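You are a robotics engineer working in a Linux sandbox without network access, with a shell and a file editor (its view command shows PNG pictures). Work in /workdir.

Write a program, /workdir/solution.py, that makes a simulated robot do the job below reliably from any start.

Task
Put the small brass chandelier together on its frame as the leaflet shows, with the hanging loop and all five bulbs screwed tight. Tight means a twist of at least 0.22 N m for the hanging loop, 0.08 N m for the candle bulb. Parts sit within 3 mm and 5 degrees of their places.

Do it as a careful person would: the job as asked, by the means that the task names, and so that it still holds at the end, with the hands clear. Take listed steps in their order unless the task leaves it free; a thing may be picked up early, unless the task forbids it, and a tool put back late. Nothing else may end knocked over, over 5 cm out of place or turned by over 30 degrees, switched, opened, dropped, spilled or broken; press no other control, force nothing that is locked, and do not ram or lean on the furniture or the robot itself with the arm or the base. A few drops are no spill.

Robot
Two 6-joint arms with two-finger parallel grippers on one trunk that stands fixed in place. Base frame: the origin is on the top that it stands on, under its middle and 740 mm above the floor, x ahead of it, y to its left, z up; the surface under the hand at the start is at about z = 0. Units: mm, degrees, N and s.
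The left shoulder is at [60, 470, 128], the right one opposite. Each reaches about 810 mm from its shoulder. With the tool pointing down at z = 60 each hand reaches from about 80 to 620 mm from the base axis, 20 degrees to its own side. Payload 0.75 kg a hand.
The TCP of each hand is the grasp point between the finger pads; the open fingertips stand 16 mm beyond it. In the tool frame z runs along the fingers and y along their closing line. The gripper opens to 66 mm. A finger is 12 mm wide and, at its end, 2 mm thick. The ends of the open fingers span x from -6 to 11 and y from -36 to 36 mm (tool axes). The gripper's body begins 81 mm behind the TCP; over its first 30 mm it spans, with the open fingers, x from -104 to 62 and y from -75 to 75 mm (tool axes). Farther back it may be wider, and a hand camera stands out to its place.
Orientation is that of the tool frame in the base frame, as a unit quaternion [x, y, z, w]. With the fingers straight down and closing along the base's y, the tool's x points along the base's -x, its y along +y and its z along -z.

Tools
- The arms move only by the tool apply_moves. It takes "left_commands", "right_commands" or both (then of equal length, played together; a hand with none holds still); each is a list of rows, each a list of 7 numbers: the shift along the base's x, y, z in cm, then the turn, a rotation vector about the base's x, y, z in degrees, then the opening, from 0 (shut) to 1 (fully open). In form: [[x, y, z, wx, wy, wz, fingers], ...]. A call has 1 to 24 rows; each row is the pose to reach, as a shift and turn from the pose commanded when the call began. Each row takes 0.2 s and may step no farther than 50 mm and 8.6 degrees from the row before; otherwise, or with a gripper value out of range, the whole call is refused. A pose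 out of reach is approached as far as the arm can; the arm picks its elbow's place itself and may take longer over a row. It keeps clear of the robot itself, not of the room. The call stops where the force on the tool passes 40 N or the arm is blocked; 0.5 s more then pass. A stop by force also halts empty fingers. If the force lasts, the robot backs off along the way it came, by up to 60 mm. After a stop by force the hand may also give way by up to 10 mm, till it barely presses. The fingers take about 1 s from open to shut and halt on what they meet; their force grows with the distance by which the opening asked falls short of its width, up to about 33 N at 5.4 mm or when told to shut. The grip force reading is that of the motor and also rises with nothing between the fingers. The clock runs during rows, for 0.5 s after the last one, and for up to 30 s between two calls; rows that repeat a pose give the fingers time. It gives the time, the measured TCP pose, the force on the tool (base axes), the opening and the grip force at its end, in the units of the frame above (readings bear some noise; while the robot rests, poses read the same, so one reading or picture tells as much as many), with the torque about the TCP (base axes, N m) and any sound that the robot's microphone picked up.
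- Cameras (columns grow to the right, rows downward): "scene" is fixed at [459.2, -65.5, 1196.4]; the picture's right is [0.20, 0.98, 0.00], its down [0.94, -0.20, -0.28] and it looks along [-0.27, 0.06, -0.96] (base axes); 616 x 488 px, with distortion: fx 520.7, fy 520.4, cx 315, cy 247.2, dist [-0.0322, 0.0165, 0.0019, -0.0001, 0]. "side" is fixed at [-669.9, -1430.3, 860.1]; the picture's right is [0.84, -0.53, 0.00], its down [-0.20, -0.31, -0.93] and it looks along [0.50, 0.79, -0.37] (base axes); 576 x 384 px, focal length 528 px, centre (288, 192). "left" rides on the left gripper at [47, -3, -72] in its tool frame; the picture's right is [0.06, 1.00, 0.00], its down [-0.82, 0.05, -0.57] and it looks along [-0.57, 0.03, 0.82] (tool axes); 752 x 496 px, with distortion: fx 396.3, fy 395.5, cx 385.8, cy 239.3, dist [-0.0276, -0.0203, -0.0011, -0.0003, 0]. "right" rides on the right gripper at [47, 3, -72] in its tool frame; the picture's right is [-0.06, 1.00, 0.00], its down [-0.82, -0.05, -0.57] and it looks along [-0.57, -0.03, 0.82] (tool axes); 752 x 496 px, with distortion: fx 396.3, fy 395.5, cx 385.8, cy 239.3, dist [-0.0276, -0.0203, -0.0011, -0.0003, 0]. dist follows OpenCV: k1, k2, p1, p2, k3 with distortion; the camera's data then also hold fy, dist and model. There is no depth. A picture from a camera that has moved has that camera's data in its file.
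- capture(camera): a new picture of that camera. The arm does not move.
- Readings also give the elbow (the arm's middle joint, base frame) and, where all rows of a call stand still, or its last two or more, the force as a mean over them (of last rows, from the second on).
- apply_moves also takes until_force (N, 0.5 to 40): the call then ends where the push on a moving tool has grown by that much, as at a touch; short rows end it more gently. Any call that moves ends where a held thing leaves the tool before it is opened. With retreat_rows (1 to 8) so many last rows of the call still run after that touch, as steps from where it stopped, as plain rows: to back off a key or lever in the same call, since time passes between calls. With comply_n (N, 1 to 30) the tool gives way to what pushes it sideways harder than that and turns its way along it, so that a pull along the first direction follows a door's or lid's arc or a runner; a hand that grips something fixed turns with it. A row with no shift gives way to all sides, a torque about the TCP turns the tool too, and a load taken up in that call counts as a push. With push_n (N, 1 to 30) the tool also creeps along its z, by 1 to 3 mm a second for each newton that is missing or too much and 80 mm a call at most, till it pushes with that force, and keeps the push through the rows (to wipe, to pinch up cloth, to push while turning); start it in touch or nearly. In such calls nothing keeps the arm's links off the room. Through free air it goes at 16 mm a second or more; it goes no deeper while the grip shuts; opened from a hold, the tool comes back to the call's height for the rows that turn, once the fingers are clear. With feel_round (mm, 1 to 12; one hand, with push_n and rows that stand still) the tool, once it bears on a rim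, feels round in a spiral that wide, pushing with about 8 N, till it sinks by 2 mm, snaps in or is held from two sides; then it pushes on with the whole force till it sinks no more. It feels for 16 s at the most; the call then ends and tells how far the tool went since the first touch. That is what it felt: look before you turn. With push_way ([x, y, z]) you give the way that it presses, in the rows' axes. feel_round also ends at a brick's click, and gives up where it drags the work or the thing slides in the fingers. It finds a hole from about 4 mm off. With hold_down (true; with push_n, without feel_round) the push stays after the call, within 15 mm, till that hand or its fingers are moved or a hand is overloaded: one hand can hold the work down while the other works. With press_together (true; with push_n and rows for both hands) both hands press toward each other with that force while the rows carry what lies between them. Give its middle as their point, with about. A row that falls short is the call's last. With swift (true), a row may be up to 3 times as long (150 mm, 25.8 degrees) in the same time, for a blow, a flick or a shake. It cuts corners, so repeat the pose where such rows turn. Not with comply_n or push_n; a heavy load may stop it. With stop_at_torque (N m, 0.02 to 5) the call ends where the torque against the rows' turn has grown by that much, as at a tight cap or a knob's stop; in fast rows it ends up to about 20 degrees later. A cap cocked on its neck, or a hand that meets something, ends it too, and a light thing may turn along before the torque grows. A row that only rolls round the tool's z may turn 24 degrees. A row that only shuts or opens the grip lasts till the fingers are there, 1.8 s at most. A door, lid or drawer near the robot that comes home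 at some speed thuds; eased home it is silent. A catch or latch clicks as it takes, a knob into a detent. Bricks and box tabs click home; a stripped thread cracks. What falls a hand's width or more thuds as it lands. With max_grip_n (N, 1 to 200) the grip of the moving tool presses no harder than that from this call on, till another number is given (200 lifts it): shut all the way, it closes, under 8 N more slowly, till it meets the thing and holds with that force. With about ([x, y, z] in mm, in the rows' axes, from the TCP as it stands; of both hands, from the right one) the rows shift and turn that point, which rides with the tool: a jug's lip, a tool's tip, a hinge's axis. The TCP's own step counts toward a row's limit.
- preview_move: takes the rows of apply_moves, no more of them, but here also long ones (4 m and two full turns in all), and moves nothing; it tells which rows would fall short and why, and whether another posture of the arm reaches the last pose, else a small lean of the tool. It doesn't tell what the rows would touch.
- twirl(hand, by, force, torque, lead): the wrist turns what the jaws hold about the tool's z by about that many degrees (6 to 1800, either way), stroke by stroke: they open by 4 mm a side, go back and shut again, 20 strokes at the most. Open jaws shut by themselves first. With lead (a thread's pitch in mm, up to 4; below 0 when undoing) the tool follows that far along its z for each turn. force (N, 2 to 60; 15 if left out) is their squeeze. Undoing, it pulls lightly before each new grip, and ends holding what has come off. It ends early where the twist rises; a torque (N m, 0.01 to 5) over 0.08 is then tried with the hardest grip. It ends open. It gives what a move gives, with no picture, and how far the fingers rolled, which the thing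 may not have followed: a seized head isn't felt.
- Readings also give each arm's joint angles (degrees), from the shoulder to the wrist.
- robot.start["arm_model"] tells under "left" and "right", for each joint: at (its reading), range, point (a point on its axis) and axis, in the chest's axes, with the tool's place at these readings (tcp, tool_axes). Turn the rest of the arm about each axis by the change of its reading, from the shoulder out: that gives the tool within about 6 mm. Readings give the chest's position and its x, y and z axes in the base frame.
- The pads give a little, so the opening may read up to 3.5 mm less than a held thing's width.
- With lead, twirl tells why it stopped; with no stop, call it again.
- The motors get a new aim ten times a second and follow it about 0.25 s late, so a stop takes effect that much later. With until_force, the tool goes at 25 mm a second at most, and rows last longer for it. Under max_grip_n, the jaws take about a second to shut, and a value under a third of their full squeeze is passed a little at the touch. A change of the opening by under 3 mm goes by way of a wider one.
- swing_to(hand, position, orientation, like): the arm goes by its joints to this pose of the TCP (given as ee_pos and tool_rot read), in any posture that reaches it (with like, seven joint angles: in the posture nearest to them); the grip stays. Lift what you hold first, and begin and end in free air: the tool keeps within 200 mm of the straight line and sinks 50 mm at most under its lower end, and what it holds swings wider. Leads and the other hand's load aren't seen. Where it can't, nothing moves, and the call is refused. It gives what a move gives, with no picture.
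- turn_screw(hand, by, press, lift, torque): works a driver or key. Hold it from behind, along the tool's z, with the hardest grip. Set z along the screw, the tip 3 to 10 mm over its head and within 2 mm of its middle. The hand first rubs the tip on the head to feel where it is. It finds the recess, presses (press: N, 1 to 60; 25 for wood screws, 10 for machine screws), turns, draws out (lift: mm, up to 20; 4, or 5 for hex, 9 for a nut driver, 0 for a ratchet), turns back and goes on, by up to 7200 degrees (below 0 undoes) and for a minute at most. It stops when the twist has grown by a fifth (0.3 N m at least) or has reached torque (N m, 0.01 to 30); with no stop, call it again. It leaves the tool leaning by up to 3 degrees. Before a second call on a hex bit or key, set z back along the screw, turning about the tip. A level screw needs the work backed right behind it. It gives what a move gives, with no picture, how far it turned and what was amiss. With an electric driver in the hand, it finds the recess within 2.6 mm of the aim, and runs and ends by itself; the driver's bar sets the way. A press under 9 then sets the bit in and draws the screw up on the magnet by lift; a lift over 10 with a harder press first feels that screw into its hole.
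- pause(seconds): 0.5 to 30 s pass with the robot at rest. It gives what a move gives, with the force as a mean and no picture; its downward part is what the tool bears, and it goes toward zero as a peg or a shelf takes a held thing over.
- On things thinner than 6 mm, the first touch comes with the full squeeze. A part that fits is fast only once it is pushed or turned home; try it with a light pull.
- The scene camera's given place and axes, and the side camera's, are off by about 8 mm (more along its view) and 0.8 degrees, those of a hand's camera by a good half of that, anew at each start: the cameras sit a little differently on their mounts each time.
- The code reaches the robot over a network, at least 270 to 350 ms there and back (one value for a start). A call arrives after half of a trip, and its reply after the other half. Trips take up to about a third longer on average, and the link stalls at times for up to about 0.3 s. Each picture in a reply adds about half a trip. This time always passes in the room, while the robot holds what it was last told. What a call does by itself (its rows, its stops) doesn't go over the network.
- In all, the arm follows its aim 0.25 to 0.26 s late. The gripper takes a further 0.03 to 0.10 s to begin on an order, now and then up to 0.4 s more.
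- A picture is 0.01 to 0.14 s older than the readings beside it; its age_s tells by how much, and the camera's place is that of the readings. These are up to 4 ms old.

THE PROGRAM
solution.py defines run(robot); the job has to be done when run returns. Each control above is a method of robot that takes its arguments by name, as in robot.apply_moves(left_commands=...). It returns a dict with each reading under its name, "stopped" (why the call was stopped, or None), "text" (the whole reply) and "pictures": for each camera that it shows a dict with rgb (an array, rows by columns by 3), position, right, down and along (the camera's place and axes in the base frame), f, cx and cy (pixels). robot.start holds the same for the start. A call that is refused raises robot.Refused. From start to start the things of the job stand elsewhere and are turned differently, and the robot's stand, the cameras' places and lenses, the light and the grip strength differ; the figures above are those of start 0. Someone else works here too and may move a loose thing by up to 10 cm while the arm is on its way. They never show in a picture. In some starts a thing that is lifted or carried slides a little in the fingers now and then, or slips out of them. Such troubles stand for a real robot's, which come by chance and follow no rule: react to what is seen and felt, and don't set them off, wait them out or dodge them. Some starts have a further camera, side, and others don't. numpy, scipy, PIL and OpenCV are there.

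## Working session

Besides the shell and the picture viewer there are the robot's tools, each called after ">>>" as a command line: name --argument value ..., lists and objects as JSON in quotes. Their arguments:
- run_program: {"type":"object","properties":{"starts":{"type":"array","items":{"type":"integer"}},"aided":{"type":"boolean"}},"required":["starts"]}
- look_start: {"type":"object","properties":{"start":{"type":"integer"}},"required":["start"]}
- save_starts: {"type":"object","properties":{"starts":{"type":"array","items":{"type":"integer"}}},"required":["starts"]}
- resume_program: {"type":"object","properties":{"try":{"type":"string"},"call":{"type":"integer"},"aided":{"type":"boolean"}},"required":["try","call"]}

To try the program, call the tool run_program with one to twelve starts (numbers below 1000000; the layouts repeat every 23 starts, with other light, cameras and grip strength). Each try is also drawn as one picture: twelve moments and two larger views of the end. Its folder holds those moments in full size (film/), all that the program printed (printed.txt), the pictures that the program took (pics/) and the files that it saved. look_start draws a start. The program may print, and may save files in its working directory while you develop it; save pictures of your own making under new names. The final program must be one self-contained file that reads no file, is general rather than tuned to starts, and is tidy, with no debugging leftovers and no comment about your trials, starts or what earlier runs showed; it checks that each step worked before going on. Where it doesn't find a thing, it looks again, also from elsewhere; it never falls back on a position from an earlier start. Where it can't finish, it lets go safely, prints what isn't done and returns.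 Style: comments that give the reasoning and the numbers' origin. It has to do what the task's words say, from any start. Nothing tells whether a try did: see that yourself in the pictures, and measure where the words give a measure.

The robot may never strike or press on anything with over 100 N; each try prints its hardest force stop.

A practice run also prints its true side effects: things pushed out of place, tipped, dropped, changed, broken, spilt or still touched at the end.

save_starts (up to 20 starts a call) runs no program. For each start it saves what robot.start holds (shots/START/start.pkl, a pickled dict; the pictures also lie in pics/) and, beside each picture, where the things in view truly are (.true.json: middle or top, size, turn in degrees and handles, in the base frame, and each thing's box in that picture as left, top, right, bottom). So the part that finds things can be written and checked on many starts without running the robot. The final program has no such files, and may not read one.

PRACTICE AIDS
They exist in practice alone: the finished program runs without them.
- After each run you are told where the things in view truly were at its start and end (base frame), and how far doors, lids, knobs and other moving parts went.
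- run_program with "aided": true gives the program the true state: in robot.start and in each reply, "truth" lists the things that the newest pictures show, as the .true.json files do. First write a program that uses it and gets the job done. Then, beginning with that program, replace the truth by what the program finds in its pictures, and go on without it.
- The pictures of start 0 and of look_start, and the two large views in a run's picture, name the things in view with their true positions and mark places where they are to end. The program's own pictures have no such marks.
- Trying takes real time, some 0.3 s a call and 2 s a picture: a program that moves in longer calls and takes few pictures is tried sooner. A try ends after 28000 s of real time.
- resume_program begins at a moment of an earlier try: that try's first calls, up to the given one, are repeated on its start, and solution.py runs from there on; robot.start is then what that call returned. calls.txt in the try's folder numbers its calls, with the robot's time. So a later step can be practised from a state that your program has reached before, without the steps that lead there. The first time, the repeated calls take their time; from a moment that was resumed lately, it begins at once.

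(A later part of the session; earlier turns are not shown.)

```bash
cd /workdir; wc -l src/*; cat src/10_math* src/20_kin* src/30_shapes*
```

```text
   78 src/10_math.py
   61 src/20_kin.py
  169 src/30_shapes.py
  185 src/40_vision.py
  152 src/50_arm.py
  126 src/60_plan.py
  167 src/70_site.py
  181 src/75_search.py
  281 src/80_hands.py
   65 src/90_job.py
 1465 total
import copy
from collections import namedtuple

import numpy as np
import cv2
from scipy.optimize import least_squares
from scipy.sparse.csgraph import dijkstra
from scipy.spatial import ConvexHull, cKDTree
from scipy.spatial.transform import Rotation

HANDS = ("left", "right")
UP = np.array([0.0, 0.0, 1.0])


class Trouble(Exception):
    """A step did not work out."""


class Lost(Trouble):
    """A part is not where it was thought to be."""

    def __init__(self, thing):
        super().__init__(f"the {thing.kind} is not where it was")
        self.thing = thing


# ---------------------------------------------------------------- geometry
# Lengths are in mm and angles in degrees. A pose is a 4 x 4 matrix.

def unit(v):
    return v / np.maximum(np.linalg.norm(v, axis=-1, keepdims=True), 1e-9)


def pose(at=(0, 0, 0), turn=(0, 0, 0)):
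    """Pose from a place and a rotation vector."""
    T = np.eye(4)
    T[:3, :3] = cv2.Rodrigues(np.radians(np.asarray(turn, float)))[0]
    T[:3, 3] = at
    return T


def spin(axis, angle):
    """Turn about x, y or z (axis 0, 1, 2); an array of angles gives an array of poses."""
    angle = np.radians(angle)
    T = np.zeros(np.shape(angle) + (4, 4))
    i, j = (axis + 1) % 3, (axis + 2) % 3
    T[..., axis, axis] = T[..., 3, 3] = 1
    T[..., i, i] = T[..., j, j] = np.cos(angle)
    T[..., j, i] = np.sin(angle)
    T[..., i, j] = -np.sin(angle)
    return T


def inv(T):
    return np.linalg.inv(T)


def put(T, points):
    """Points given in the frame(s) T, in the outer frame."""
    return points @ np.swapaxes(T[..., :3, :3], -1, -2) + T[..., None, :3, 3]


def between(A, B):
    """Shift and rotation vector, in the outer axes, that take pose A to pose B."""
    turn = Rotation.from_matrix(B[:3, :3] @ A[:3, :3].T).as_rotvec(degrees=True)
    return np.r_[B[:3, 3] - A[:3, 3], turn]


def moved(T, step):
    """The pose T after such a shift and turn."""
    out = pose(turn=step[3:]) @ T
    out[:3, 3] = T[:3, 3] + step[:3]
    return out


def angle_between(a, b):
    return np.degrees(np.arccos(np.clip(unit(a) @ unit(b), -1, 1)))


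# -------------------------------------------------------------- kinematics
# Link lengths and joint ranges as robot.start["arm_model"] gives them.

SHOULDER = {"left": np.array([60.0, 470.0, 128.0]), "right": np.array([60.0, -470.0, 128.0])}
ELBOW = np.array([59.5, 0.0, 300.0])
FOREARM, TOOL = 300.0, 199.8
JOINT_AXES = (2, 1, 1, 2, 1, 2)
JOINT_STEPS = [pose(v) for v in ([0, 0, 0], ELBOW, [0, 0, FOREARM], [0, 0, 0], [0, 0, 0], [0, 0, TOOL])]
# The ranges less a few degrees. The elbow stays 12 degrees short of straight (11) and the wrist
# bent by 15, since small errors of the tool grow into large joint moves at those two places.
JOINT_LOW = np.array([-170, -98, 23, -170, 15, -170])
JOINT_HIGH = np.array([170, 67, 172, 170, 123, 170])
NO_ERROR = np.zeros(17)


def links(hand, q, error=NO_ERROR):
    """Poses at shoulder, elbow, wrist (three) and tool for joint angles q (..., 6).

    error: shift (3) and lean (2) of the arm's foot, then the zero error of each joint (6)."""
    T = pose(SHOULDER[hand] + error[:3], [error[3], error[4], 0])
    out = []
    for j in range(6):
        T = T @ spin(JOINT_AXES[j], q[..., j] + error[5 + j]) @ JOINT_STEPS[j]
        out.append(T)
    return out


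def forward(hand, q, error=NO_ERROR):
    return links(hand, q, error)[-1]


def inverse(hand, T, error=NO_ERROR):
    """Joint angles, elbow up, for tool poses T (..., 4, 4). Out of reach, the elbow is straight."""
    T = inv(pose(SHOULDER[hand] + error[:3], [error[3], error[4], 0])) @ T
    x, y, z = np.moveaxis(T[..., :3, 3] - TOOL * T[..., :3, 2], -1, 0)
    upper, crook = np.linalg.norm(ELBOW), np.arctan2(ELBOW[0], ELBOW[2])
    bend = np.arccos(np.clip((x * x + y * y + z * z - upper ** 2 - FOREARM ** 2) / (2 * upper * FOREARM), -1, 1))
    lift = np.arctan2(np.hypot(x, y), z) - np.arctan2(FOREARM * np.sin(bend), upper + FOREARM * np.cos(bend))
    q = np.degrees([np.arctan2(y, x), lift - crook, bend + crook])
    M = np.swapaxes(spin(2, q[0]) @ spin(1, q[1] + q[2]), -1, -2) @ T
    wrist = np.degrees([np.arctan2(M[..., 1, 2], M[..., 0, 2]), np.arccos(np.clip(M[..., 2, 2], -1, 1)),
                        np.arctan2(M[..., 2, 1], -M[..., 2, 0])])
    return np.stack([*q, *wrist], -1) - error[5:11]


def jacobian(hand, q):
    """Shift (mm) and turn (degrees) of the tool for a degree of each joint."""
    T = forward(hand, q)
    return np.array([between(T, U) * 100 for U in forward(hand, q + 0.01 * np.eye(6))]).T


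def read_joints(hand, reply):
    """The readings count the left arm's three roll joints the other way round."""
    q = np.delete(np.array(reply[hand + "_joint angles"], float), 2)
    return q * ([-1, 1, 1, -1, 1, -1] if hand == "left" else 1)


def read_pose(hand, reply):
    return pose(reply[hand + "_ee_pos"], Rotation.from_quat(reply[hand + "_tool_rot"]).as_rotvec(degrees=True))


# ------------------------------------------------------------------ shapes
# A shape is a list of pieces. Each piece gives its outline as seen from an eye (points, their
# tangents and outward normals), tells which points it hides, and has a skin of points for
# keeping the arms clear of it.

def along(path, step):
    """Points about step apart on a polyline, with its direction there."""
    path = np.asarray(path, float)
    run = np.r_[0, np.cumsum(np.linalg.norm(np.diff(path, axis=0), axis=1))]
    count = max(1, round(run[-1] / step))
    s = (np.arange(count) + 0.5) * run[-1] / count
    leg = np.searchsorted(run, s) - 1
    way = unit(path[leg + 1] - path[leg])
    return path[leg] + way * (s - run[leg])[:, None], way


def round_about(rz, phi):
    return np.c_[rz[:, 0] * np.cos(phi), rz[:, 0] * np.sin(phi), rz[:, 1]]


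class Lathe:
    """A turned piece. Its profile (radius, height) runs from the bottom round the outside to the
    top; rims are the corners of the profile that show as an edge even inside the outline."""

    def __init__(self, profile, rims=(), at=(0, 0, 0)):
        self.at = np.array(at, float)
        self.profile = p = np.array(profile, float)
        self.wall, self.slope = along(p, 1.0)
        way = unit(np.diff(p, axis=0))
        self.normals = np.c_[way[:, 1], -way[:, 0]]
        bulging = [i for i in range(1, len(p) - 1) if way[i] @ self.normals[i - 1] < 0 or i in rims]
        self.corner, self.phi = np.vstack([[(i, a) for a in np.arange(0, 2 * np.pi, 1 / p[i, 0])] for i in bulging]).T
        self.corner = self.corner.astype(int)
        self.rim = np.isin(self.corner, rims)
        rings = [(r, z, a) for r, z in along(p, 3.0)[0] for a in np.arange(0, 2 * np.pi, 3 / max(r, 1))]
        self.skin = round_about(np.array(rings), np.array(rings)[:, 2]) + self.at

    def outline(self, eye):
        x, y, height = eye - self.at
        far, side = np.hypot(x, y), np.arctan2(y, x)
        # On the wall: the two lines where the line of sight grazes it.
        normal = np.c_[self.slope[:, 1], -self.slope[:, 0]]
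        cos = (normal * (self.wall - [0, height])).sum(1) / np.maximum(normal[:, 0] * far, 1e-9)
        k = np.flatnonzero(abs(cos) < 1)
        phi = side + np.r_[np.arccos(cos[k]), -np.arccos(cos[k])]
        k = np.r_[k, k]
        wall = [round_about(v[k], phi) for v in (self.wall, self.slope, normal)]
        # On a corner: where one of its two faces is turned to the eye, or on a rim both.
        at, below, above = self.profile[self.corner], self.normals[self.corner - 1], self.normals[self.corner]
        sight = np.c_[far * np.cos(self.phi), np.full(len(at), height)] - at
        faces = ((below * sight).sum(1) > 0).astype(int) + ((above * sight).sum(1) > 0)
        k = (faces == 1) | (self.rim & (faces == 2))
        phi = side + self.phi[k]
        ring = [round_about(at[k], phi), np.c_[-np.sin(phi), np.cos(phi), 0 * phi],
                round_about(unit(below + above)[k], phi)]
        out = np.concatenate([np.stack(wall, 1), np.stack(ring, 1)])
        out[:, 0] += self.at
        return out

    def hides(self, points, eye):
        r, z = self.profile[:self.profile[:, 1].argmax() + 1].T
        z = np.maximum.accumulate(z) + 1e-6 * np.arange(len(z))
        p, way = points - self.at, unit(eye - points) + 1e-9
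        # Only the stretch of each ray inside the piece's bounding cylinder is sampled.
        a, b = (way[:, :2] ** 2).sum(1), (p * way)[:, :2].sum(1)
        root = np.sqrt(np.maximum(b * b - a * ((p[:, :2] ** 2).sum(1) - r.max() ** 2), 0))
        ends = np.sort((z[[0, -1]] - p[:, 2:]) / way[:, 2:])
        first = np.max([(-b - root) / a, ends[:, 0], 0 * a + 0.5], 0)
        last = np.min([(-b + root) / a, ends[:, 1], np.linalg.norm(eye - points, axis=1)], 0)
        hidden = last > first
        t = first[hidden] + np.linspace(0.03, 0.999, 20)[:, None] * (last - first)[hidden]
        x, y, height = np.moveaxis(p[hidden] + t[..., None] * way[hidden], -1, 0)
        hidden[hidden] = (np.hypot(x, y) < np.interp(height, z, r)).any(0)
        return hidden


class Tube:
    """A bent rod."""

    def __init__(self, path, radius):
        self.radius = radius
        self.core, self.way = along(path, 1.0)
        self.beads = self.core[::max(2, int(radius))]
        self.skin = (self.beads[:, None] + radius * np.r_[np.eye(3), -np.eye(3)]).reshape(-1, 3)

    def outline(self, eye):
        normal = unit(np.cross(self.way, self.core - eye))
        return np.concatenate([np.stack([self.core + self.radius * n, self.way, n], 1) for n in (normal, -normal)])

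    def hides(self, points, eye):
        sight, beads = points - eye, self.beads - eye
        depth = unit(sight) @ beads.T
        miss = (beads ** 2).sum(1) - depth ** 2
        return ((miss < (0.9 * self.radius) ** 2) & (depth < np.linalg.norm(sight, axis=1)[:, None])).any(1)


class Block:
    """A convex solid, of which the edges along the given paths of corners show."""

    def __init__(self, corners, *paths):
        corners = np.array(corners, float)
        hull = ConvexHull(corners)
        self.planes = hull.equations
        self.core, self.way = np.concatenate([along(corners[list(path)], 1.0) for path in paths], axis=1)
        self.out = unit(self.core - corners.mean(0))
        self.skin = np.vstack([along([p, q], 5.0)[0] for a, b, c in corners[hull.simplices]
                               for p, q in np.linspace([a, a + 0.1], [b, c], int(np.linalg.norm([b - a, c - a]) / 6))])

    def outline(self, eye):
        return np.stack([self.core, self.way, self.out], 1)

    def hides(self, points, eye):
        start, end = (v @ self.planes[:, :3].T + self.planes[:, 3] for v in (points, eye))
        cut = start / (start - end + 1e-9)
        return np.where(start > end, cut, 0).max(1).clip(0) < np.where(start < end, cut, 1).min(1).clip(None, 1)


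class Shape:
    def __init__(self, *pieces):
        self.pieces = pieces
        self.skin = np.vstack([piece.skin for piece in pieces])
        self.middle = (self.skin.min(0) + self.skin.max(0)) / 2
        self.size = np.linalg.norm(self.skin - self.middle, axis=1).max()

    def hides(self, T, points, eye):
        """Which points, given in the outer frame, the shape at T hides from the eye."""
        points, eye = put(inv(T), points), put(inv(T), eye[None])[0]
        near = np.linalg.norm(np.cross(unit(points - eye), self.middle - eye), axis=1) < self.size + 2
        if near.any():
            near[near] = np.any([piece.hides(points[near], eye) for piece in self.pieces], 0)
        return near


# All sizes below were measured by fitting these outlines to pictures from many sides.
# The origin of each shape is the middle of its foot.
SOCKET_CIRCLE, SOCKET_TOP, CUP_TOP, STEM_TOP, HUB_TOP = 148.0, 151.5, 93.0, 201.9, 86.3
SOCKETS = [spin(2, 180 - 72 * k) @ pose([SOCKET_CIRCLE, 0, 0]) for k in range(5)]
BRANCH = [(30.5, 0, 77.1), (42.5, 0, 93), (52.3, 0, 96.2), (69.1, 0, 97.1), (74, 0, 89.6), (89.2, 0, 41),
          (105.5, 0, 28.7), (120.1, 0, 27.2), (137, 0, 36.5), (145.7, 0, 52.5), (148.9, 0, 77.4)]
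FRAME = Shape(
    Lathe([(0, 1.4), (44.2, 1.4), (44.2, 5.2), (0, 5.2)]),
    Lathe([(0, 16.2), (14.7, 20.3), (27.2, 30.6), (33.4, 41.8), (30.5, 53.3), (22.2, 59.4), (0, 59.4)]),
    Lathe([(0, 67.8), (30.7, 67.8), (30.7, 81.9), (21.5, HUB_TOP), (0, HUB_TOP)]),
    Lathe([(0, HUB_TOP), (4.9, HUB_TOP), (4.9, 199.3), (4.1, STEM_TOP), (0, STEM_TOP)]),
    *[piece for S in SOCKETS for piece in (
        Tube(put(S @ pose([-SOCKET_CIRCLE, 0, 0]), np.array(BRANCH)), 3.8),
        Lathe([(0, 77.1), (10.7, 77.1), (31.6, 81.5), (31.6, 82), (0, 82)], at=S[:3, 3]),
        Lathe([(0, 81.8), (6, 81.8), (10.8, 87.4), (14.1, 92), (0, 92)], rims=[3], at=S[:3, 3]),
        Lathe([(0, CUP_TOP), (9, CUP_TOP), (9, 149.5), (7.6, SOCKET_TOP), (0, SOCKET_TOP)], at=S[:3, 3]))])
RING = np.array([(15.45 * np.cos(a), 0, 33.9 + 15.45 * np.sin(a)) for a in np.linspace(0, 2 * np.pi, 41)])
SHAPES = {
    "column": Shape(Lathe([(0, 0), (19.9, 0), (19.6, 0.4), (16.6, 3.1), (14.5, 6), (13.8, 9), (14.4, 12.5),
                           (18.6, 16.5), (21.4, 21), (22.4, 25.5), (22.7, 29.5), (21.5, 34.5), (17.7, 43.5),
                           (13.8, 53.5), (11.7, 61.5), (10.2, 67.5), (9.7, 73.5), (10.6, 78.5), (12.9, 81.7),
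                           (5.4, 81.7), (5.4, 70), (0, 70)], rims=[18, 19])),
    "crown": Shape(Lathe([(0, 0), (14.3, 0), (12, 2.5), (11.1, 6), (14.7, 8.8), (19, 11), (24.9, 13.5), (25.7, 16.5),
                          (25.7, 19.1), (22, 21.3), (14, 22.9), (5.4, 23.4), (5.4, 12), (0, 12)], rims=[11])),
    "loop": Shape(Lathe([(0, 0), (12.9, 0), (11.7, 6.5), (9.9, 13.2), (4.5, 20), (0, 20)], rims=[3]), Tube(RING, 3.3)),
    "sleeve": Shape(Lathe([(0, 0), (11.9, 0), (11.9, 57.6), (9.5, 57.6), (9.5, 45), (0, 45)], rims=[2, 3])),
    "bulb": Shape(Lathe([(0, 0), (2.5, 0), (6, 3.5), (6, 14), (9.1, 14), (11.1, 21), (12.3, 25), (15.3, 32), (16.8, 39),
                         (17.1, 46), (16.7, 54), (14.3, 63), (11.5, 71), (8, 79), (3, 87.7), (0, 87.7)])),
    # An A3 sheet that leans back on a stand, and the board in which the bulbs stand.
    "leaflet": Shape(Block([(-210, -96, 2), (210, -96, 2), (210, 38, 265), (-210, 38, 265), (-210, 96, 0),
                            (210, 96, 0)], (0, 1, 2, 3, 0))),
    "holder": Shape(Block([(x, y, z) for z in (0, 22) for x, y in ((-90, -57.5), (90, -57.5), (90, 57.5), (-90, 57.5))],
                          (0, 1, 2, 3, 0), (4, 5, 6, 7, 4))),
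}
```

```bash
cd /workdir; cat src/40_vision* src/50_arm*
```

```text
# ------------------------------------------------------------------ vision
# Things are found and measured by laying their outlines over the edges in a picture. That needs
# no fixed colours or brightness, which differ from camera to camera.

# Corners of one finger (tool axes; y counts outward from its pad).
FINGER = np.array([(x, y, z) for z, xs, ys in ((17, (-3, 8), (0, 3)), (-30, (-23, 20), (3, 18)),
                                               (-52, (-33, 28), (4, 27)), (-66, (-26, 22), (4, 27)))
                   for x in xs for y in ys], float)


def camera_pose(shot):
    """The camera's pose as the robot gives it."""
    axes = np.array([shot["right"], shot["down"], shot["along"]], float).T
    return pose(shot["position"], Rotation.from_matrix(axes).as_rotvec(degrees=True))


def sample(image, pixels):
    at = pixels.astype(np.float32)
    return cv2.remap(image, at[..., 0], at[..., 1], cv2.INTER_LINEAR)


class Picture:
    def __init__(self, shot):
        self.given = self.T = camera_pose(shot)
        self.focal = np.array([shot["f"], shot.get("fy") or shot["f"]])
        self.centre = np.array([shot["cx"], shot["cy"]])
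        self.dist = np.zeros(5) if shot.get("dist") is None else np.array(shot["dist"], float)
        # The root evens out grain and contrast between light and shade. Colour differences are
        # weighted up, as they mark the edge of a thing better than its shading does.
        r, g, b = np.moveaxis(cv2.GaussianBlur(16 * np.sqrt(shot["rgb"] + np.float32(4)), (0, 0), 0.7), -1, 0)
        self.tones = np.dstack([(r + g + b) / 3, 2.5 * (r - g), 1.5 * (g - b)])
        self.free = np.pad(np.ones(np.array(r.shape) - 8, np.float32), 4)
        self.grains = {}

    def bare(self):
        """The same without its pixels."""
        out = copy.copy(self)
        out.tones = out.free = out.grains = None
        return out

    def twin(self):
        """The same, to blank more of it."""
        out = copy.copy(self)
        out.free, out.grains = self.free.copy(), {}
        return out

    @property
    def eye(self):
        return self.T[:3, 3]

    def project(self, points):
        T = self.T.astype(points.dtype)
        x, y, depth = (T[:3, :3].T @ (points.reshape(-1, 3) - T[:3, 3]).T).reshape(3, *points.shape[:-1])
        # The lens model folds back far outside the picture, so points out there are pinned.
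        x, y = np.clip([x, y] / np.maximum(depth, 1e-3), -1.2, 1.2)
        k1, k2, p1, p2, k3, fx, fy, cx, cy = map(float, [*self.dist, *self.focal, *self.centre])
        r2 = x * x + y * y
        scale = 1 + r2 * (k1 + r2 * (k2 + r2 * k3)) + 2 * (p1 * y + p2 * x)
        return np.stack([(x * scale + p2 * r2) * fx + cx, (y * scale + p1 * r2) * fy + cy], -1)

    def blank(self, points, margin):
        """Leaves out the part of the picture that a convex thing with these corners covers."""
        p = (points - self.eye) @ self.T[:3, :3]
        hull = cv2.convexHull((p[:, :2] / np.maximum(p[:, 2:], 2) * self.focal + self.centre).astype(np.int32))
        cv2.fillPoly(self.free, [hull], 0)
        cv2.polylines(self.free, [hull], True, 0, 2 * margin + 1)
        self.grains = {}

    def blank_balls(self, middles, radii):
        """The same for a set of balls."""
        x, y, depth = ((middles - self.eye) @ self.T[:3, :3]).T
        radii = np.broadcast_to(radii, depth.shape)
        ahead = 1.2 * depth > np.max([abs(x), abs(y), radii], 0)
        for pixel, radius in zip(self.project(middles[ahead]), (radii / depth)[ahead] * self.focal[0]):
            cv2.circle(self.free, (int(pixel[0]), int(pixel[1])), int(radius) + 2, 0, -1)

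    def shows(self, points):
        return sample(self.free, self.project(points).reshape(-1, points.shape[-2], 2)).reshape(points.shape[:-1]) > 0.9

    def grain(self, blur):
        """Edge direction at each pixel as (cos, sin) of twice its angle, near length 1 on a clear edge."""
        if blur not in self.grains:
            smooth = cv2.GaussianBlur(self.tones, (0, 0), 0.8)
            gx, gy = cv2.Sobel(smooth, -1, 1, 0) / 8, cv2.Sobel(smooth, -1, 0, 1) / 8
            field = np.dstack([(gx * gx - gy * gy).sum(2), 2 * (gx * gy).sum(2)])
            field *= (self.free / (np.linalg.norm(field, axis=2) + 16))[..., None]
            self.grains[blur] = cv2.GaussianBlur(field, (0, 0), blur)
        return self.grains[blur]

    def outline(self, shape, T, others=(), spacing=5):
        """Points of the shape's outline that nothing hides, about spacing pixels apart, and their tangents."""
        eye = put(inv(T), self.eye[None])[0]
        stride = max(1, round(spacing * np.linalg.norm(eye - shape.middle) / self.focal[0]))
        lines = np.concatenate([piece.outline(eye)[stride // 2::stride] for piece in shape.pieces]) @ T[:3, :3].T
        lines[:, 0] += T[:3, 3]
        for other, U in [(shape, T), *others]:
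            lines = lines[~other.hides(U, lines[:, 0] + 0.4 * lines[:, 2], self.eye)]
        return lines[:, 0], lines[:, 1]

    def crossing(self, points, tangents):
        """Pixels of outline points, and the direction across the outline there."""
        pixels = self.project(points)
        way = unit(self.project(points + 0.2 * tangents) - pixels)
        return pixels, way[..., ::-1] * [1, -1]

    def edges(self, pixels, across, reach):
        """How far across from each pixel the likeliest edge lies, and how strong it is."""
        s = np.arange(-reach - 1, reach + 1.1, 0.5)
        line = pixels[:, None] + s[:, None] * across[:, None]
        tones = sum(sample(self.tones, line + side * across[:, None, ::-1] * [1, -1]) for side in (-1.2, 0, 1.2)) / 3
        change = np.linalg.norm(tones[:, 2:] - tones[:, :-2], axis=2) * (sample(self.free, line)[:, 1:-1] > 0.9)
        a, b, c, s = change[:, :-2], change[:, 1:-1], change[:, 2:], s[2:-2]
        peaks = b * ((b >= a) & (b > c))
        best = np.arange(len(b)), (peaks * np.exp(-(s / reach) ** 2)).argmax(1)
        between_samples = 0.25 * (a - c)[best] / np.minimum((a - 2 * b + c)[best], -1e-6)
        return s[best[1]] + np.clip(between_samples, -0.5, 0.5), peaks[best]


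def match(picture, shape, T, tries, blur, others=()):
    """How well the edges follow the shape at each of the poses tries (all near T), and how much
    of its outline is in view there; both are 1 at the most."""
    points, tangents = picture.outline(shape, T, others, spacing=max(3, 2 * blur))
    if len(points) < 5:
        return np.zeros((2, len(tries)))
    few = slice(0, None, len(points) // 150 + 1)
    x, y = picture.crossing(points[few], tangents[few])[1].T
    pixels = picture.project(put(tries.astype(np.float32), put(inv(T), points[few]).astype(np.float32)))
    grain = sample(picture.grain(blur), pixels).reshape(len(tries), -1)
    return grain @ np.c_[x * x - y * y, 2 * x * y].ravel() / len(x), sample(picture.free, pixels).mean(1)


class Fit:
    """Moves a shape from the pose T till its outline lies on the edges in all the pictures.

    spread: how far (3 shifts, 3 turns; in the axes of pivot and about it) it may lie from guess.
    reaches: how many pixels to either side each round looks for an edge."""

    def __init__(self, pictures, shape, T, pivot, spread, reaches, others=(), guess=None):
        guess = T if guess is None else guess
        step = between(np.eye(4), inv(pivot) @ T @ inv(guess) @ pivot)
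        for reach in reaches:
            self.T = pivot @ pose(step[:3], step[3:]) @ inv(pivot) @ guess
            self.sureness = np.diag(1 / np.square(spread, dtype=float))
            pull = -self.sureness @ step
            self.seen = self.hits = 0
            for picture in pictures:
                points, tangents = picture.outline(shape, self.T, others)
                if len(points) == 0:
                    continue
                free = picture.shows(points)
                if not free.any():
                    continue
                points = points[free]
                pixels, across = picture.crossing(points, tangents[free])
                off, strength = picture.edges(pixels, across, reach)
                shift = np.stack([((picture.project(points + 0.1 * axis) - pixels) * across).sum(1) * 10
                                  for axis in pivot[:3, :3].T], 1)
                slope = np.c_[shift, np.radians(np.cross(put(inv(pivot), points) - step[:3], shift))]
                # Faint edges count little, and so do those that disagree with the rest. Neighbouring
                # points err together, so each is trusted to 2 pixels only.
                weight = np.clip((strength - 2) / 8, 0, 1) / (1 + (off / max(0.7, reach / 4)) ** 2) ** 2 / 4
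                self.sureness += slope.T @ (slope * weight[:, None])
                pull += slope.T @ (weight * off)
                self.seen += len(points)
                self.hits += int(((abs(off) < 1.2) & (strength > 3)).sum())
            step = step + np.linalg.solve(self.sureness, pull)
        self.T = pivot @ pose(step[:3], step[3:]) @ inv(pivot) @ guess
        self.share = self.hits / max(self.seen, 1)


def grid(*axes):
    return np.stack(np.meshgrid(*axes, indexing="ij"), -1).reshape(-1, len(axes))


def span(half, step):
    return np.arange(-round(half / step), round(half / step) + 1) * step


def poses(steps):
    """Poses from rows of a shift and a rotation vector."""
    T = np.tile(np.eye(4), (len(steps), 1, 1))
    T[:, :3, :3], T[:, :3, 3] = Rotation.from_rotvec(steps[:, 3:], degrees=True).as_matrix(), steps[:, :3]
    return T


# -------------------------------------------------------------------- arms

# Friction lets each joint trail its aim by about this much (degrees). The aim is set that far ahead.
PLAY = np.array([0.11, 0.55, 0.42, 0.11, 0.16, 0.12])
FULL_WIDTH = 66.0
# How far each error of an arm may be from zero: foot shift and lean, joint zeros, camera shift and turn.
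ERROR_SPREAD = np.array([5, 5, 5, 0.4, 0.4, 0.7, 0.7, 0.7, 2, 2, 3, 4.5, 4.5, 4.5, 0.45, 0.45, 0.45])


def hold_up(q):
    """The aim at which the soft joints rest at q under the arm's weight (fitted to aims and readings)."""
    upper, fore, roll, bend = np.radians([q[..., 1] + 11, q[..., 1] + q[..., 2], q[..., 3], q[..., 4]])
    sin, cos, none = np.sin, np.cos, 0 * upper
    return q - np.stack([none, 0.75 * sin(upper) + 0.5 * sin(fore), 0.5 * sin(fore), -0.55 * sin(fore) * sin(roll) * sin(bend),
                         0.3 * (sin(fore) * cos(roll) * cos(bend) + cos(fore) * sin(bend)), none], -1)


class Arm:
    """One arm. Its readings are off by up to a centimetre and some degrees, but in a fixed way;
    error holds what is known of that, and all poses here are the true ones."""

    def __init__(self, robot, hand):
        self.robot, self.hand = robot, hand
        self.error = NO_ERROR
        self.opening = 1.0
        self.held = self.held_width = None
        self.take(robot.start)
        self.aim = hold_up(self.q)
        self.mount = inv(self.reading) @ camera_pose(robot.start["pictures"][hand])
        self.view = self.develop(robot.start["pictures"][hand])  # tells what the open fingers leave free

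    def take(self, reply):
        self.reply = reply
        self.reading = read_pose(self.hand, reply)
        # The pose is read more finely than the joints, but tells them only away from a straight elbow or wrist.
        coarse, fine = read_joints(self.hand, reply), inverse(self.hand, self.reading)
        self.q = fine if abs(fine - coarse).max() < 0.5 else coarse
        self.width = reply[self.hand + "_grip_width"]
        self.force = np.array(reply.get(self.hand + "_mean force", reply[self.hand + "_wrist_force"]))
        self.moment = np.array(reply[self.hand + "_moment"])

    def true(self, q, error):
        """Turns a pose as read at the joint angles q into the true one."""
        return forward(self.hand, q, error) @ inv(forward(self.hand, q))

    @property
    def tool(self):
        return self.true(self.q, self.error) @ self.reading

    def lens(self, error):
        """The camera's true pose in the tool frame."""
        return moved(self.mount, error[11:])

    def joints_for(self, T):
        return inverse(self.hand, T, self.error)

    def send(self, aims, **options):
        """Takes the joints' aim through these values, one a row. Returns why it stopped, or None."""
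        for first in range(0, len(aims), 24):
            start, self.aim = forward(self.hand, self.aim), aims[first:first + 24][-1]
            steps = [between(start, T) for T in forward(self.hand, np.array(aims[first:first + 24]))]
            rows = [[*map(float, step[:3] / 10), *map(float, step[3:]), float(self.opening)] for step in steps]
            self.take(self.robot.apply_moves(**{self.hand + "_commands": rows}, **options))
            stopped = self.reply["stopped"] or ("out of reach" if "out of reach" in self.reply["text"] else None)
            if stopped:
                self.aim = hold_up(self.q)
                self.wait(1)  # fingers that have lost their part need that long to show it
            if self.held and self.width < self.held_width / 2:
                thing, self.held = self.held, None
                thing.T = self.tool @ thing.in_hand
                raise Lost(thing)
            if stopped:
                return stopped

    def wait(self, seconds):
        self.take(self.robot.pause(seconds=seconds))

    def glide(self, aims, speed=40, **options):
        """Takes the aim along a chain of values, at most speed mm and 8 degrees a row."""
        chain = [self.aim]
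        for aim in aims:
            chain += list(np.linspace(chain[-1], aim, int(abs(aim - chain[-1]).max() / 0.1) + 2)[1:])
        T = forward(self.hand, np.array(chain))
        cost = np.maximum(np.linalg.norm(np.diff(T[:, :3, 3], axis=0), axis=1) / speed,
                          np.linalg.norm(np.diff(T[:, :3, :3], axis=0), axis=(1, 2)) / (2 ** 0.5 * np.radians(8)))
        cost = np.r_[0, np.cumsum(cost)]
        rows = np.searchsorted(cost, np.linspace(0, cost[-1], int(cost[-1]) + 2)[1:-1])
        return self.send([chain[k] for k in rows] + [chain[-1]] * 2, **options)

    def follow(self, path, speed=40, touching=False, **options):
        """Goes along a path of joint angles, which ends in free air unless touching is set."""
        lead, aims = np.clip(self.aim - hold_up(self.q), -PLAY, PLAY), []
        for a, b in zip([self.q, *path], path):
            lead = lead + (PLAY * np.sign(b - a) - lead) * np.clip(abs(b - a) / 0.2 - 0.3, 0, 1)
            aims.append(hold_up(b) + lead)
        stopped = self.glide(aims, speed, **options)
        if not touching:
            # A free joint rests within its play of the aim; any more is an error of the reckoned aim.
            self.aim = hold_up(self.q) + np.clip(self.aim - hold_up(self.q), -PLAY, PLAY)
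        return stopped

    def straight(self, goal, start=None):
        """Joint path on which the tool goes straight to the pose goal."""
        start = self.tool if start is None else start
        step = between(start, goal)
        count = int(max(np.linalg.norm(step[:3]) / 10, np.linalg.norm(step[3:]) / 3)) + 1
        return self.joints_for(np.array([moved(start, step * k / count) for k in range(1, count + 1)]))

    def settle(self, goal, within=0.7, point=np.zeros(3), tries=5):
        """Corrects in free air till a point that rides with the tool is that near its goal."""
        for _ in range(tries):
            off = np.linalg.norm(put(goal, point[None]) - put(self.tool, point[None]))
            if off < within and np.linalg.norm(between(self.tool, goal)[3:]) < max(0.8, within):
                return
            self.follow([self.joints_for(goal)])

    def grip(self, width, force=200):
        """Sets the fingers to a width; 0 shuts them, with at most the given force."""
        self.opening = min(1.0, width / FULL_WIDTH)
        self.send([self.aim], max_grip_n=force)

    def shut(self, force):
        self.grip(0, force)
        self.wait(0.5)

    def relax(self):
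        """Takes the aim back to where the hand is, so that it presses on nothing."""
        self.glide([hold_up(self.q)], speed=15)

    def feel_round(self):
        """Presses down, and spirals outward if the held part bears on a rim."""
        self.send([self.aim] * 2, push_n=6, feel_round=4, push_way=[0, 0, -1])
        self.aim = hold_up(self.q)

    def picture(self):
        shot = self.robot.capture(camera=self.hand)["pictures"][self.hand]
        return self.develop(shot)

    def develop(self, shot):
        """A picture of the hand's camera, with its true pose and without the fingers."""
        picture = Picture(shot)
        picture.arm, picture.q, picture.reading = self, self.q, picture.given @ inv(self.mount)
        picture.T = self.camera(picture, self.error)
        for side in (-1, 1):
            corners = (FINGER + [0, self.width / 2, 0]) * [1, side, 1]
            picture.blank(put(picture.T @ inv(self.lens(self.error)), corners), 4)
        return picture

    def camera(self, picture, error):
        return self.true(picture.q, error) @ picture.reading @ self.lens(error)
```

```bash
cd /workdir; cat src/60_plan* src/70_site*
```

```text
# ---------------------------------------------------------------- planning
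# The arm is a set of balls (x, y, z, radius), the room a cloud of points on all surfaces.

def row(start, end, count, radius):
    return np.c_[np.linspace(start, end, count), np.full(count, radius)]


# One finger (y outward from its pad) tapers from 10 x 2 mm at its end to 60 x 22 mm at its root.
FINGER_BALLS = np.vstack([row([x0, y, z], [x1, y, z], n, r) for z, x0, x1, y, n, r in (
    (14, -1, 6, 1.5, 3, 2), (8, -3, 7, 2.5, 3, 3), (0, -5, 7, 4, 3, 4), (-10, -9, 9, 6, 3, 5.5),
    (-22, -13, 10, 9, 3, 7.5), (-36, -17, 13, 12, 3, 10), (-52, -22, 17, 15, 3, 12), (-68, -14, 10, 15, 2, 13))])
BODY_BALLS = np.vstack([
    row([-18, -62, -94], [-18, 62, -94], 6, 21), row([14, -62, -94], [14, 62, -94], 6, 21),  # the fingers' rail
    row([-90, -15, -116], [-90, 15, -116], 2, 27), row([-62, -15, -122], [-62, 15, -122], 2, 27),  # bracket
    row([-5, 0, -125], [0, 0, -200], 4, 38), [[50, 0, -80, 15], [36, 0, -95, 15]]])  # motors, camera
FOREARM_BALLS = row([0, 0, -300], [0, 0, -35], 8, 38)
UPPER_ARM_BALLS = row([-60, 0, -230], [-45, 0, 0], 7, 38)
# The robot's own fixed parts: the foot of an arm, and the mast, which leans away from the work.
ARM_FOOT = Lathe([(0, 0), (105, 0), (105, 8), (70, 10), (70, 80), (55, 85), (55, 165), (0, 165)])
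MAST = Lathe([(0, 0), (54, 0), (54, 50), (42, 55), (35, 120), (10, 200), (10, 600), (0, 600)])
ROBOT_FIXED = np.vstack([MAST.skin[::3], *[ARM_FOOT.skin[::4] + SHOULDER[hand] * [1, 1, 0] for hand in HANDS]])
# The arms stay over the table: there is a wall behind it and other work beside it.
FAR_BOUND, SIDE_BOUND = 680.0, 700.0


def reachable(q):
    return ((q > JOINT_LOW) & (q < JOINT_HIGH)).all(-1)


def arm_balls(arm, q, width):
    """Middles and radii of the balls of hand, forearm and upper arm, at joint angles q (n, 6)."""
    T = links(arm.hand, q, arm.error)
    finger = FINGER_BALLS + [0, width / 2, 0, 0]
    hand = np.vstack([finger, finger * [1, -1, 1, 1], BODY_BALLS])
    return [(put(U, balls[:, :3]), balls[:, 3]) for U, balls in ((T[5], hand), (T[2], FOREARM_BALLS),
                                                                 (T[1], UPPER_ARM_BALLS))]


class Room:
    """What an arm has to keep clear of. floor: the height below which anything may be."""

    def __init__(self, arm, other_balls, clouds, floor):
        self.arm, self.floor = arm, floor
        shell = unit(grid(*[(-1, 0, 1)] * 3))
        for middles, radii in other_balls:
            clouds = [*clouds, (middles[0, :, None] + (radii[:, None, None] + 15) * shell).reshape(-1, 3)]
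        self.tree = cKDTree(np.vstack([*clouds, ROBOT_FIXED]), compact_nodes=False)

    def gap(self, middles, radii, limit):
        """Least gap between the room and each set of balls, up to limit."""
        x, y, z = np.moveaxis(middles, -1, 0)
        gaps = np.minimum(np.min([FAR_BOUND - x, SIDE_BOUND - abs(y), z - self.floor], 0) - radii, limit).min(1)
        for k in (radii < 14, radii >= 14):
            if k.any():
                far = self.tree.query(middles[:, k], distance_upper_bound=limit + radii[k].max())[0]
                gaps = np.minimum(gaps, (far - radii[k]).min(1))
        return gaps

    def clearance(self, q, width, load=None, limit=25):
        """Least gap at each of the joint angles q (n, 6), -99 out of reach. load: points that ride with the tool."""
        gaps = np.full(len(q), -99.0)
        ok = reachable(q)
        if ok.any():
            hand, forearm, upper = arm_balls(self.arm, q[ok], width)
            found = [self.gap(*hand, limit), self.gap(*forearm, limit)]
            # The hand against its own upper arm, and its bracket against its own forearm. The arm
            # knows itself well, so a fifth of the usual gap will do.
            for some, other, spare in ((slice(0, None, 3), upper, 0), (slice(-10, -6), forearm, 22)):
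                apart = np.linalg.norm(hand[0][:, some, None] - other[0][:, None], axis=-1)
                found.append(5 * ((apart - hand[1][some, None] - other[1]).min((1, 2)) + spare))
            if load is not None:
                points = put(forward(self.arm.hand, q[ok], self.arm.error), load)
                found.append(self.gap(points, np.full(len(load), 2.0), limit))
            gaps[ok] = np.min(found, 0)
        return gaps

    def route(self, goal, width, load, rng, margin=20):
        """A joint path from where the arm is to the joint angles goal, by the shortest free chain of
        waypoints that are strewn above both ends and toward the shoulder."""
        arm = self.arm
        ends = np.array([np.clip(arm.q, JOINT_LOW + 0.1, JOINT_HIGH - 0.1), goal])
        end_gaps = self.clearance(ends, width, load, margin + 2)
        end_places = forward(arm.hand, ends, arm.error)

        def free(a, b, margin):
            q = np.linspace(a, b, int(abs(b - a).max() / 1.5) + 2)
            places = forward(arm.hand, q, arm.error)[:, None, :3, 3]
            # Near its ends the path may be as tight as the ends are.
            need = (end_gaps - 2 + 0.2 * np.linalg.norm(places - end_places[:, :3, 3], axis=2)).min(1)
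            return (self.clearance(q, width, load, margin) >= np.minimum(need, margin)).all()

        if free(*ends, margin):
            return [goal]
        for count, wide, margin in ((60, 1, margin), (150, 2, margin), (250, 2, margin / 2)):
            T = end_places[rng.integers(2, size=count)]
            steps = rng.normal(size=(count, 6)) * rng.random((count, 1)) * [60, 60, 0, 4, 4, 30] * wide
            steps[:, :2] += (SHOULDER[arm.hand] - T[:, :3, 3])[:, :2] * 0.6 * rng.random((count, 1)) ** 2
            steps[:, 2] = rng.uniform(0, 260, count)
            q = arm.joints_for(np.array([moved(U, step) for U, step in zip(T, steps)]))
            q = np.clip(q, JOINT_LOW + 1, JOINT_HIGH - 1)
            nodes = np.vstack([ends, q[self.clearance(q, width, load, margin) >= min(margin, end_gaps.min())]])
            cost = np.linalg.norm((nodes[:, None] - nodes) * [2, 2, 2, 1, 1, 0.5], axis=2) + 10
            tried = set()
            for _ in range(4 * count):
                before = dijkstra(cost, indices=1, return_predecessors=True)[1]
                if before[0] < 0:
                    break
                chain = [0]
                while chain[-1] != 1:
                    chain.append(before[chain[-1]])
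                for i, j in zip(chain, chain[1:]):
                    if (i, j) not in tried and not free(nodes[i], nodes[j], margin):
                        cost[i, j] = cost[j, i] = 0
                        break
                    tried.add((i, j))
                else:
                    return list(nodes[chain[1:]])
        raise Trouble(f"the {arm.hand} arm finds no free way")


def hand_pose(yaw, pitch):
    """The tool pointing down, then tipped forward by pitch toward the compass direction yaw.
    Its camera is then behind and under it."""
    return spin(2, yaw) @ spin(1, 180 - np.asarray(pitch))


# ------------------------------------------------------------ the workplace

class Thing:
    def __init__(self, kind, T):
        self.kind, self.shape, self.T = kind, SHAPES[kind], T
        self.in_hand = self.picked_from = self.place = None


class Site:
    """What is known of the workplace, and the ways of looking at it and moving about in it."""

    def __init__(self, robot):
        self.robot = robot
        self.rng = np.random.default_rng(0)
        self.left, self.right = self.arms = [Arm(robot, hand) for hand in HANDS]
        self.frame = self.first_frame = None
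        self.frame_fixed = False
        self.sightings = []
        self.things = []
        self.floor = 0.0

    # -- moving

    def other(self, arm):
        return self.right if arm is self.left else self.left

    def parked(self, arm):
        """Joint angles that take the arm up and aside, out of the way of the other one."""
        side = np.sign(SHOULDER[arm.hand][1])
        return inverse(arm.hand, pose([230, 400 * side, 340]) @ hand_pose(-20 * side, 25))

    def room(self, arm, without=None, other_q=None):
        """The arm's surroundings but for one thing, with the other arm parked or at other_q."""
        clouds = [put(thing.T, thing.shape.skin) for thing in self.things if thing not in (arm.held, without)]
        if self.frame is not None:
            clouds.append(put(self.frame, FRAME.skin))
        other = self.other(arm)
        other_q = self.parked(other) if other_q is None else other_q
        return Room(arm, arm_balls(other, other_q[None], other.width), clouds, self.floor)

    def load(self, arm):
        return None if arm.held is None else put(arm.held.in_hand, arm.held.shape.skin[::12])

    def margin(self, arm):
        """The gap kept in free moves; wide while the arm's errors are little known."""
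        return 20 if sum(picture.arm is arm for picture, _, _ in self.sightings) > 2 else 35

    def travel(self, arm, q):
        """Takes the arm through free air to the joint angles q."""
        for _ in range(3):
            room = self.room(arm, other_q=self.other(arm).q)
            stopped = arm.follow(room.route(q, arm.width, self.load(arm), self.rng, self.margin(arm)))
            if stopped and stopped != "out of reach":
                raise Trouble(f"the {arm.hand} arm was stopped: {stopped}")
            if np.linalg.norm(arm.tool[:3, 3] - forward(arm.hand, q, arm.error)[:3, 3]) < 12:
                return
        raise Trouble(f"the {arm.hand} arm does not get where it should")

    def park(self, arm):
        if abs(arm.q - self.parked(arm)).max() > 5:
            self.travel(arm, self.parked(arm))

    # -- finding the frame, and the arms' errors by it

    def find_frame(self, picture):
        """Tries the frame at every place within the arms' reach; it looks the same every 72 degrees."""
        best = (0.0, None)
        tile = poses(grid(span(48, 4), span(48, 4), [0], [0], [0], [0]))
        for x, y, yaw in grid([200, 300, 400, 500], span(100, 100), span(32, 8)):
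            T = pose([x, y, 0], [0, 0, yaw])
            score = match(picture, FRAME, T, tile @ T, 1.2)[0]
            best = max(best, (score.max(), tile[score.argmax()] @ T), key=lambda pair: pair[0])
        if best[1] is None:
            return None
        fit = Fit([picture], FRAME, best[1], best[1], [10, 10, 0.1, 0.1, 0.1, 5], (4, 3, 3, 2))
        return fit.T if fit.share > 0.4 else None

    def blockers(self, but=None):
        for arm in self.arms:
            if arm.held:
                arm.held.T = arm.tool @ arm.held.in_hand
        return [(thing.shape, thing.T) for thing in self.things if thing is not but]

    def sight_frame(self, picture):
        """Measures the frame in a hand's picture and learns the arm's errors from that."""
        arm, T = picture.arm, self.frame
        known = sum(other.arm is arm for other, _, _ in self.sightings)
        others = self.blockers()
        if known < 5:
            # The camera may still be turned by some degrees from where it is thought to be.
            doubt = 7 if known == 0 else 4
            steps = grid([0], [0], span(12, 12), span(doubt, 0.6), span(doubt, 0.6), span(doubt, 2.3))
            tries = picture.T @ poses(steps) @ inv(picture.T) @ T
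            T = tries[match(picture, FRAME, T, tries, 2.5, others)[0].argmax()]
        reaches = (10, 8, 6, 5, 4, 3, 3) if known < 5 else (6, 4, 3, 3)
        fit = Fit([picture], FRAME, T, picture.T, [15, 15, 15, 5, 5, 5], reaches, others, guess=self.frame)
        if fit.hits < 120 or fit.share < 0.6:
            return False
        self.sightings.append((picture.bare(), inv(picture.T) @ fit.T, np.linalg.cholesky(fit.sureness).T))
        self.calibrate(arm)
        picture.T = arm.camera(picture, arm.error)
        return True

    def calibrate(self, arm):
        """The errors of the arm, and at first the frame's place, that best explain all sightings of the frame."""
        arms = [arm] if self.frame_fixed else self.arms

        def frame(x):
            return self.frame if self.frame_fixed else moved(self.first_frame, np.r_[x[-3:-1], 0, 0, 0, x[-1]])

        def misfit(x):
            errors = dict(zip(arms, x[:-3].reshape(-1, len(NO_ERROR))))
            out = [x / np.r_[np.tile(ERROR_SPREAD, len(arms)), 15, 15, 2]]
            for picture, seen, weight in self.sightings:
                if picture.arm in errors:
                    off = weight @ between(np.eye(4), inv(picture.arm.camera(picture, errors[picture.arm])) @ frame(x) @ inv(seen))
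                    out.append(off / (1 + off @ off / 25) ** 0.25)  # a wrong sighting must not spoil the rest
            return np.concatenate(out)

        x = np.r_[np.concatenate([one.error for one in arms]), between(self.first_frame, self.frame)[[0, 1, 5]]]
        x = least_squares(misfit, x, method="lm", max_nfev=8 * len(x)).x
        self.frame = frame(x)
        for one, error in zip(arms, x[:-3].reshape(-1, len(NO_ERROR))):
            one.error = error

    # -- looking

    def body(self, but=None):
        """The robot as sets of balls, but for the hand of one arm."""
        return [(ROBOT_FIXED, 10.0)] + [(middles[0], radii) for arm in self.arms
                                        for middles, radii in arm_balls(arm, arm.q[None], arm.width)[arm is but:]]

    def look(self, arm, picture=None):
        picture = picture or arm.picture()
        picture.robot = self.body(arm)
        picture.sighted = self.sight_frame(picture)
        return picture

    def outlooks(self, arm, points, count=1500):
        """Free poses of the arm: their joint angles, the camera's place, and which points it sees from there."""
        rng = self.rng
        T = hand_pose(rng.uniform(-180, 180, count), rng.uniform(-35, 35, count)) @ spin(0, rng.uniform(-20, 20, count))
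        lens = arm.lens(arm.error)
        aim = points[rng.integers(len(points), size=count)] + rng.normal(size=(count, 3)) * [40, 40, 0]
        T[:, :3, 3] = aim - (T @ lens)[:, :3, 2] * rng.uniform(170, 450, (count, 1)) - (T @ lens)[:, :3, 3]
        q = arm.joints_for(T)
        keep = (self.room(arm).clearance(q, arm.width, self.load(arm), 45) > self.margin(arm)) & (abs(T[:, 0, 3] - 330) < 230)
        cameras = T[keep] @ lens
        view = arm.view
        return q[keep], cameras[:, :3, 3], view.shows(put(view.T @ inv(cameras), points))

    def learn_arm(self, arm, count=5):
        """Looks at the frame from postures that differ as much as they can."""
        points = put(self.frame, FRAME.skin[::200])
        q, _, seen = self.outlooks(arm, points, 4000)
        q = q[seen.mean(1) > min(0.7, np.quantile(seen.mean(1), 0.8))]
        used, pictures = [arm.q], []
        for _ in range(2 * count):
            apart = np.linalg.norm((q[:, None] - used) * [1.5, 1.5, 1.5, 1, 1, 0.5], axis=2)
            used.append(q[(apart.min(1) - 0.4 * apart[:, -1]).argmax()])
            self.travel(arm, used[-1])
            pictures.append(self.look(arm))
            if sum(picture.sighted for picture in pictures) == count:
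                return pictures
        raise Trouble(f"the {arm.hand} camera does not see the frame")
```

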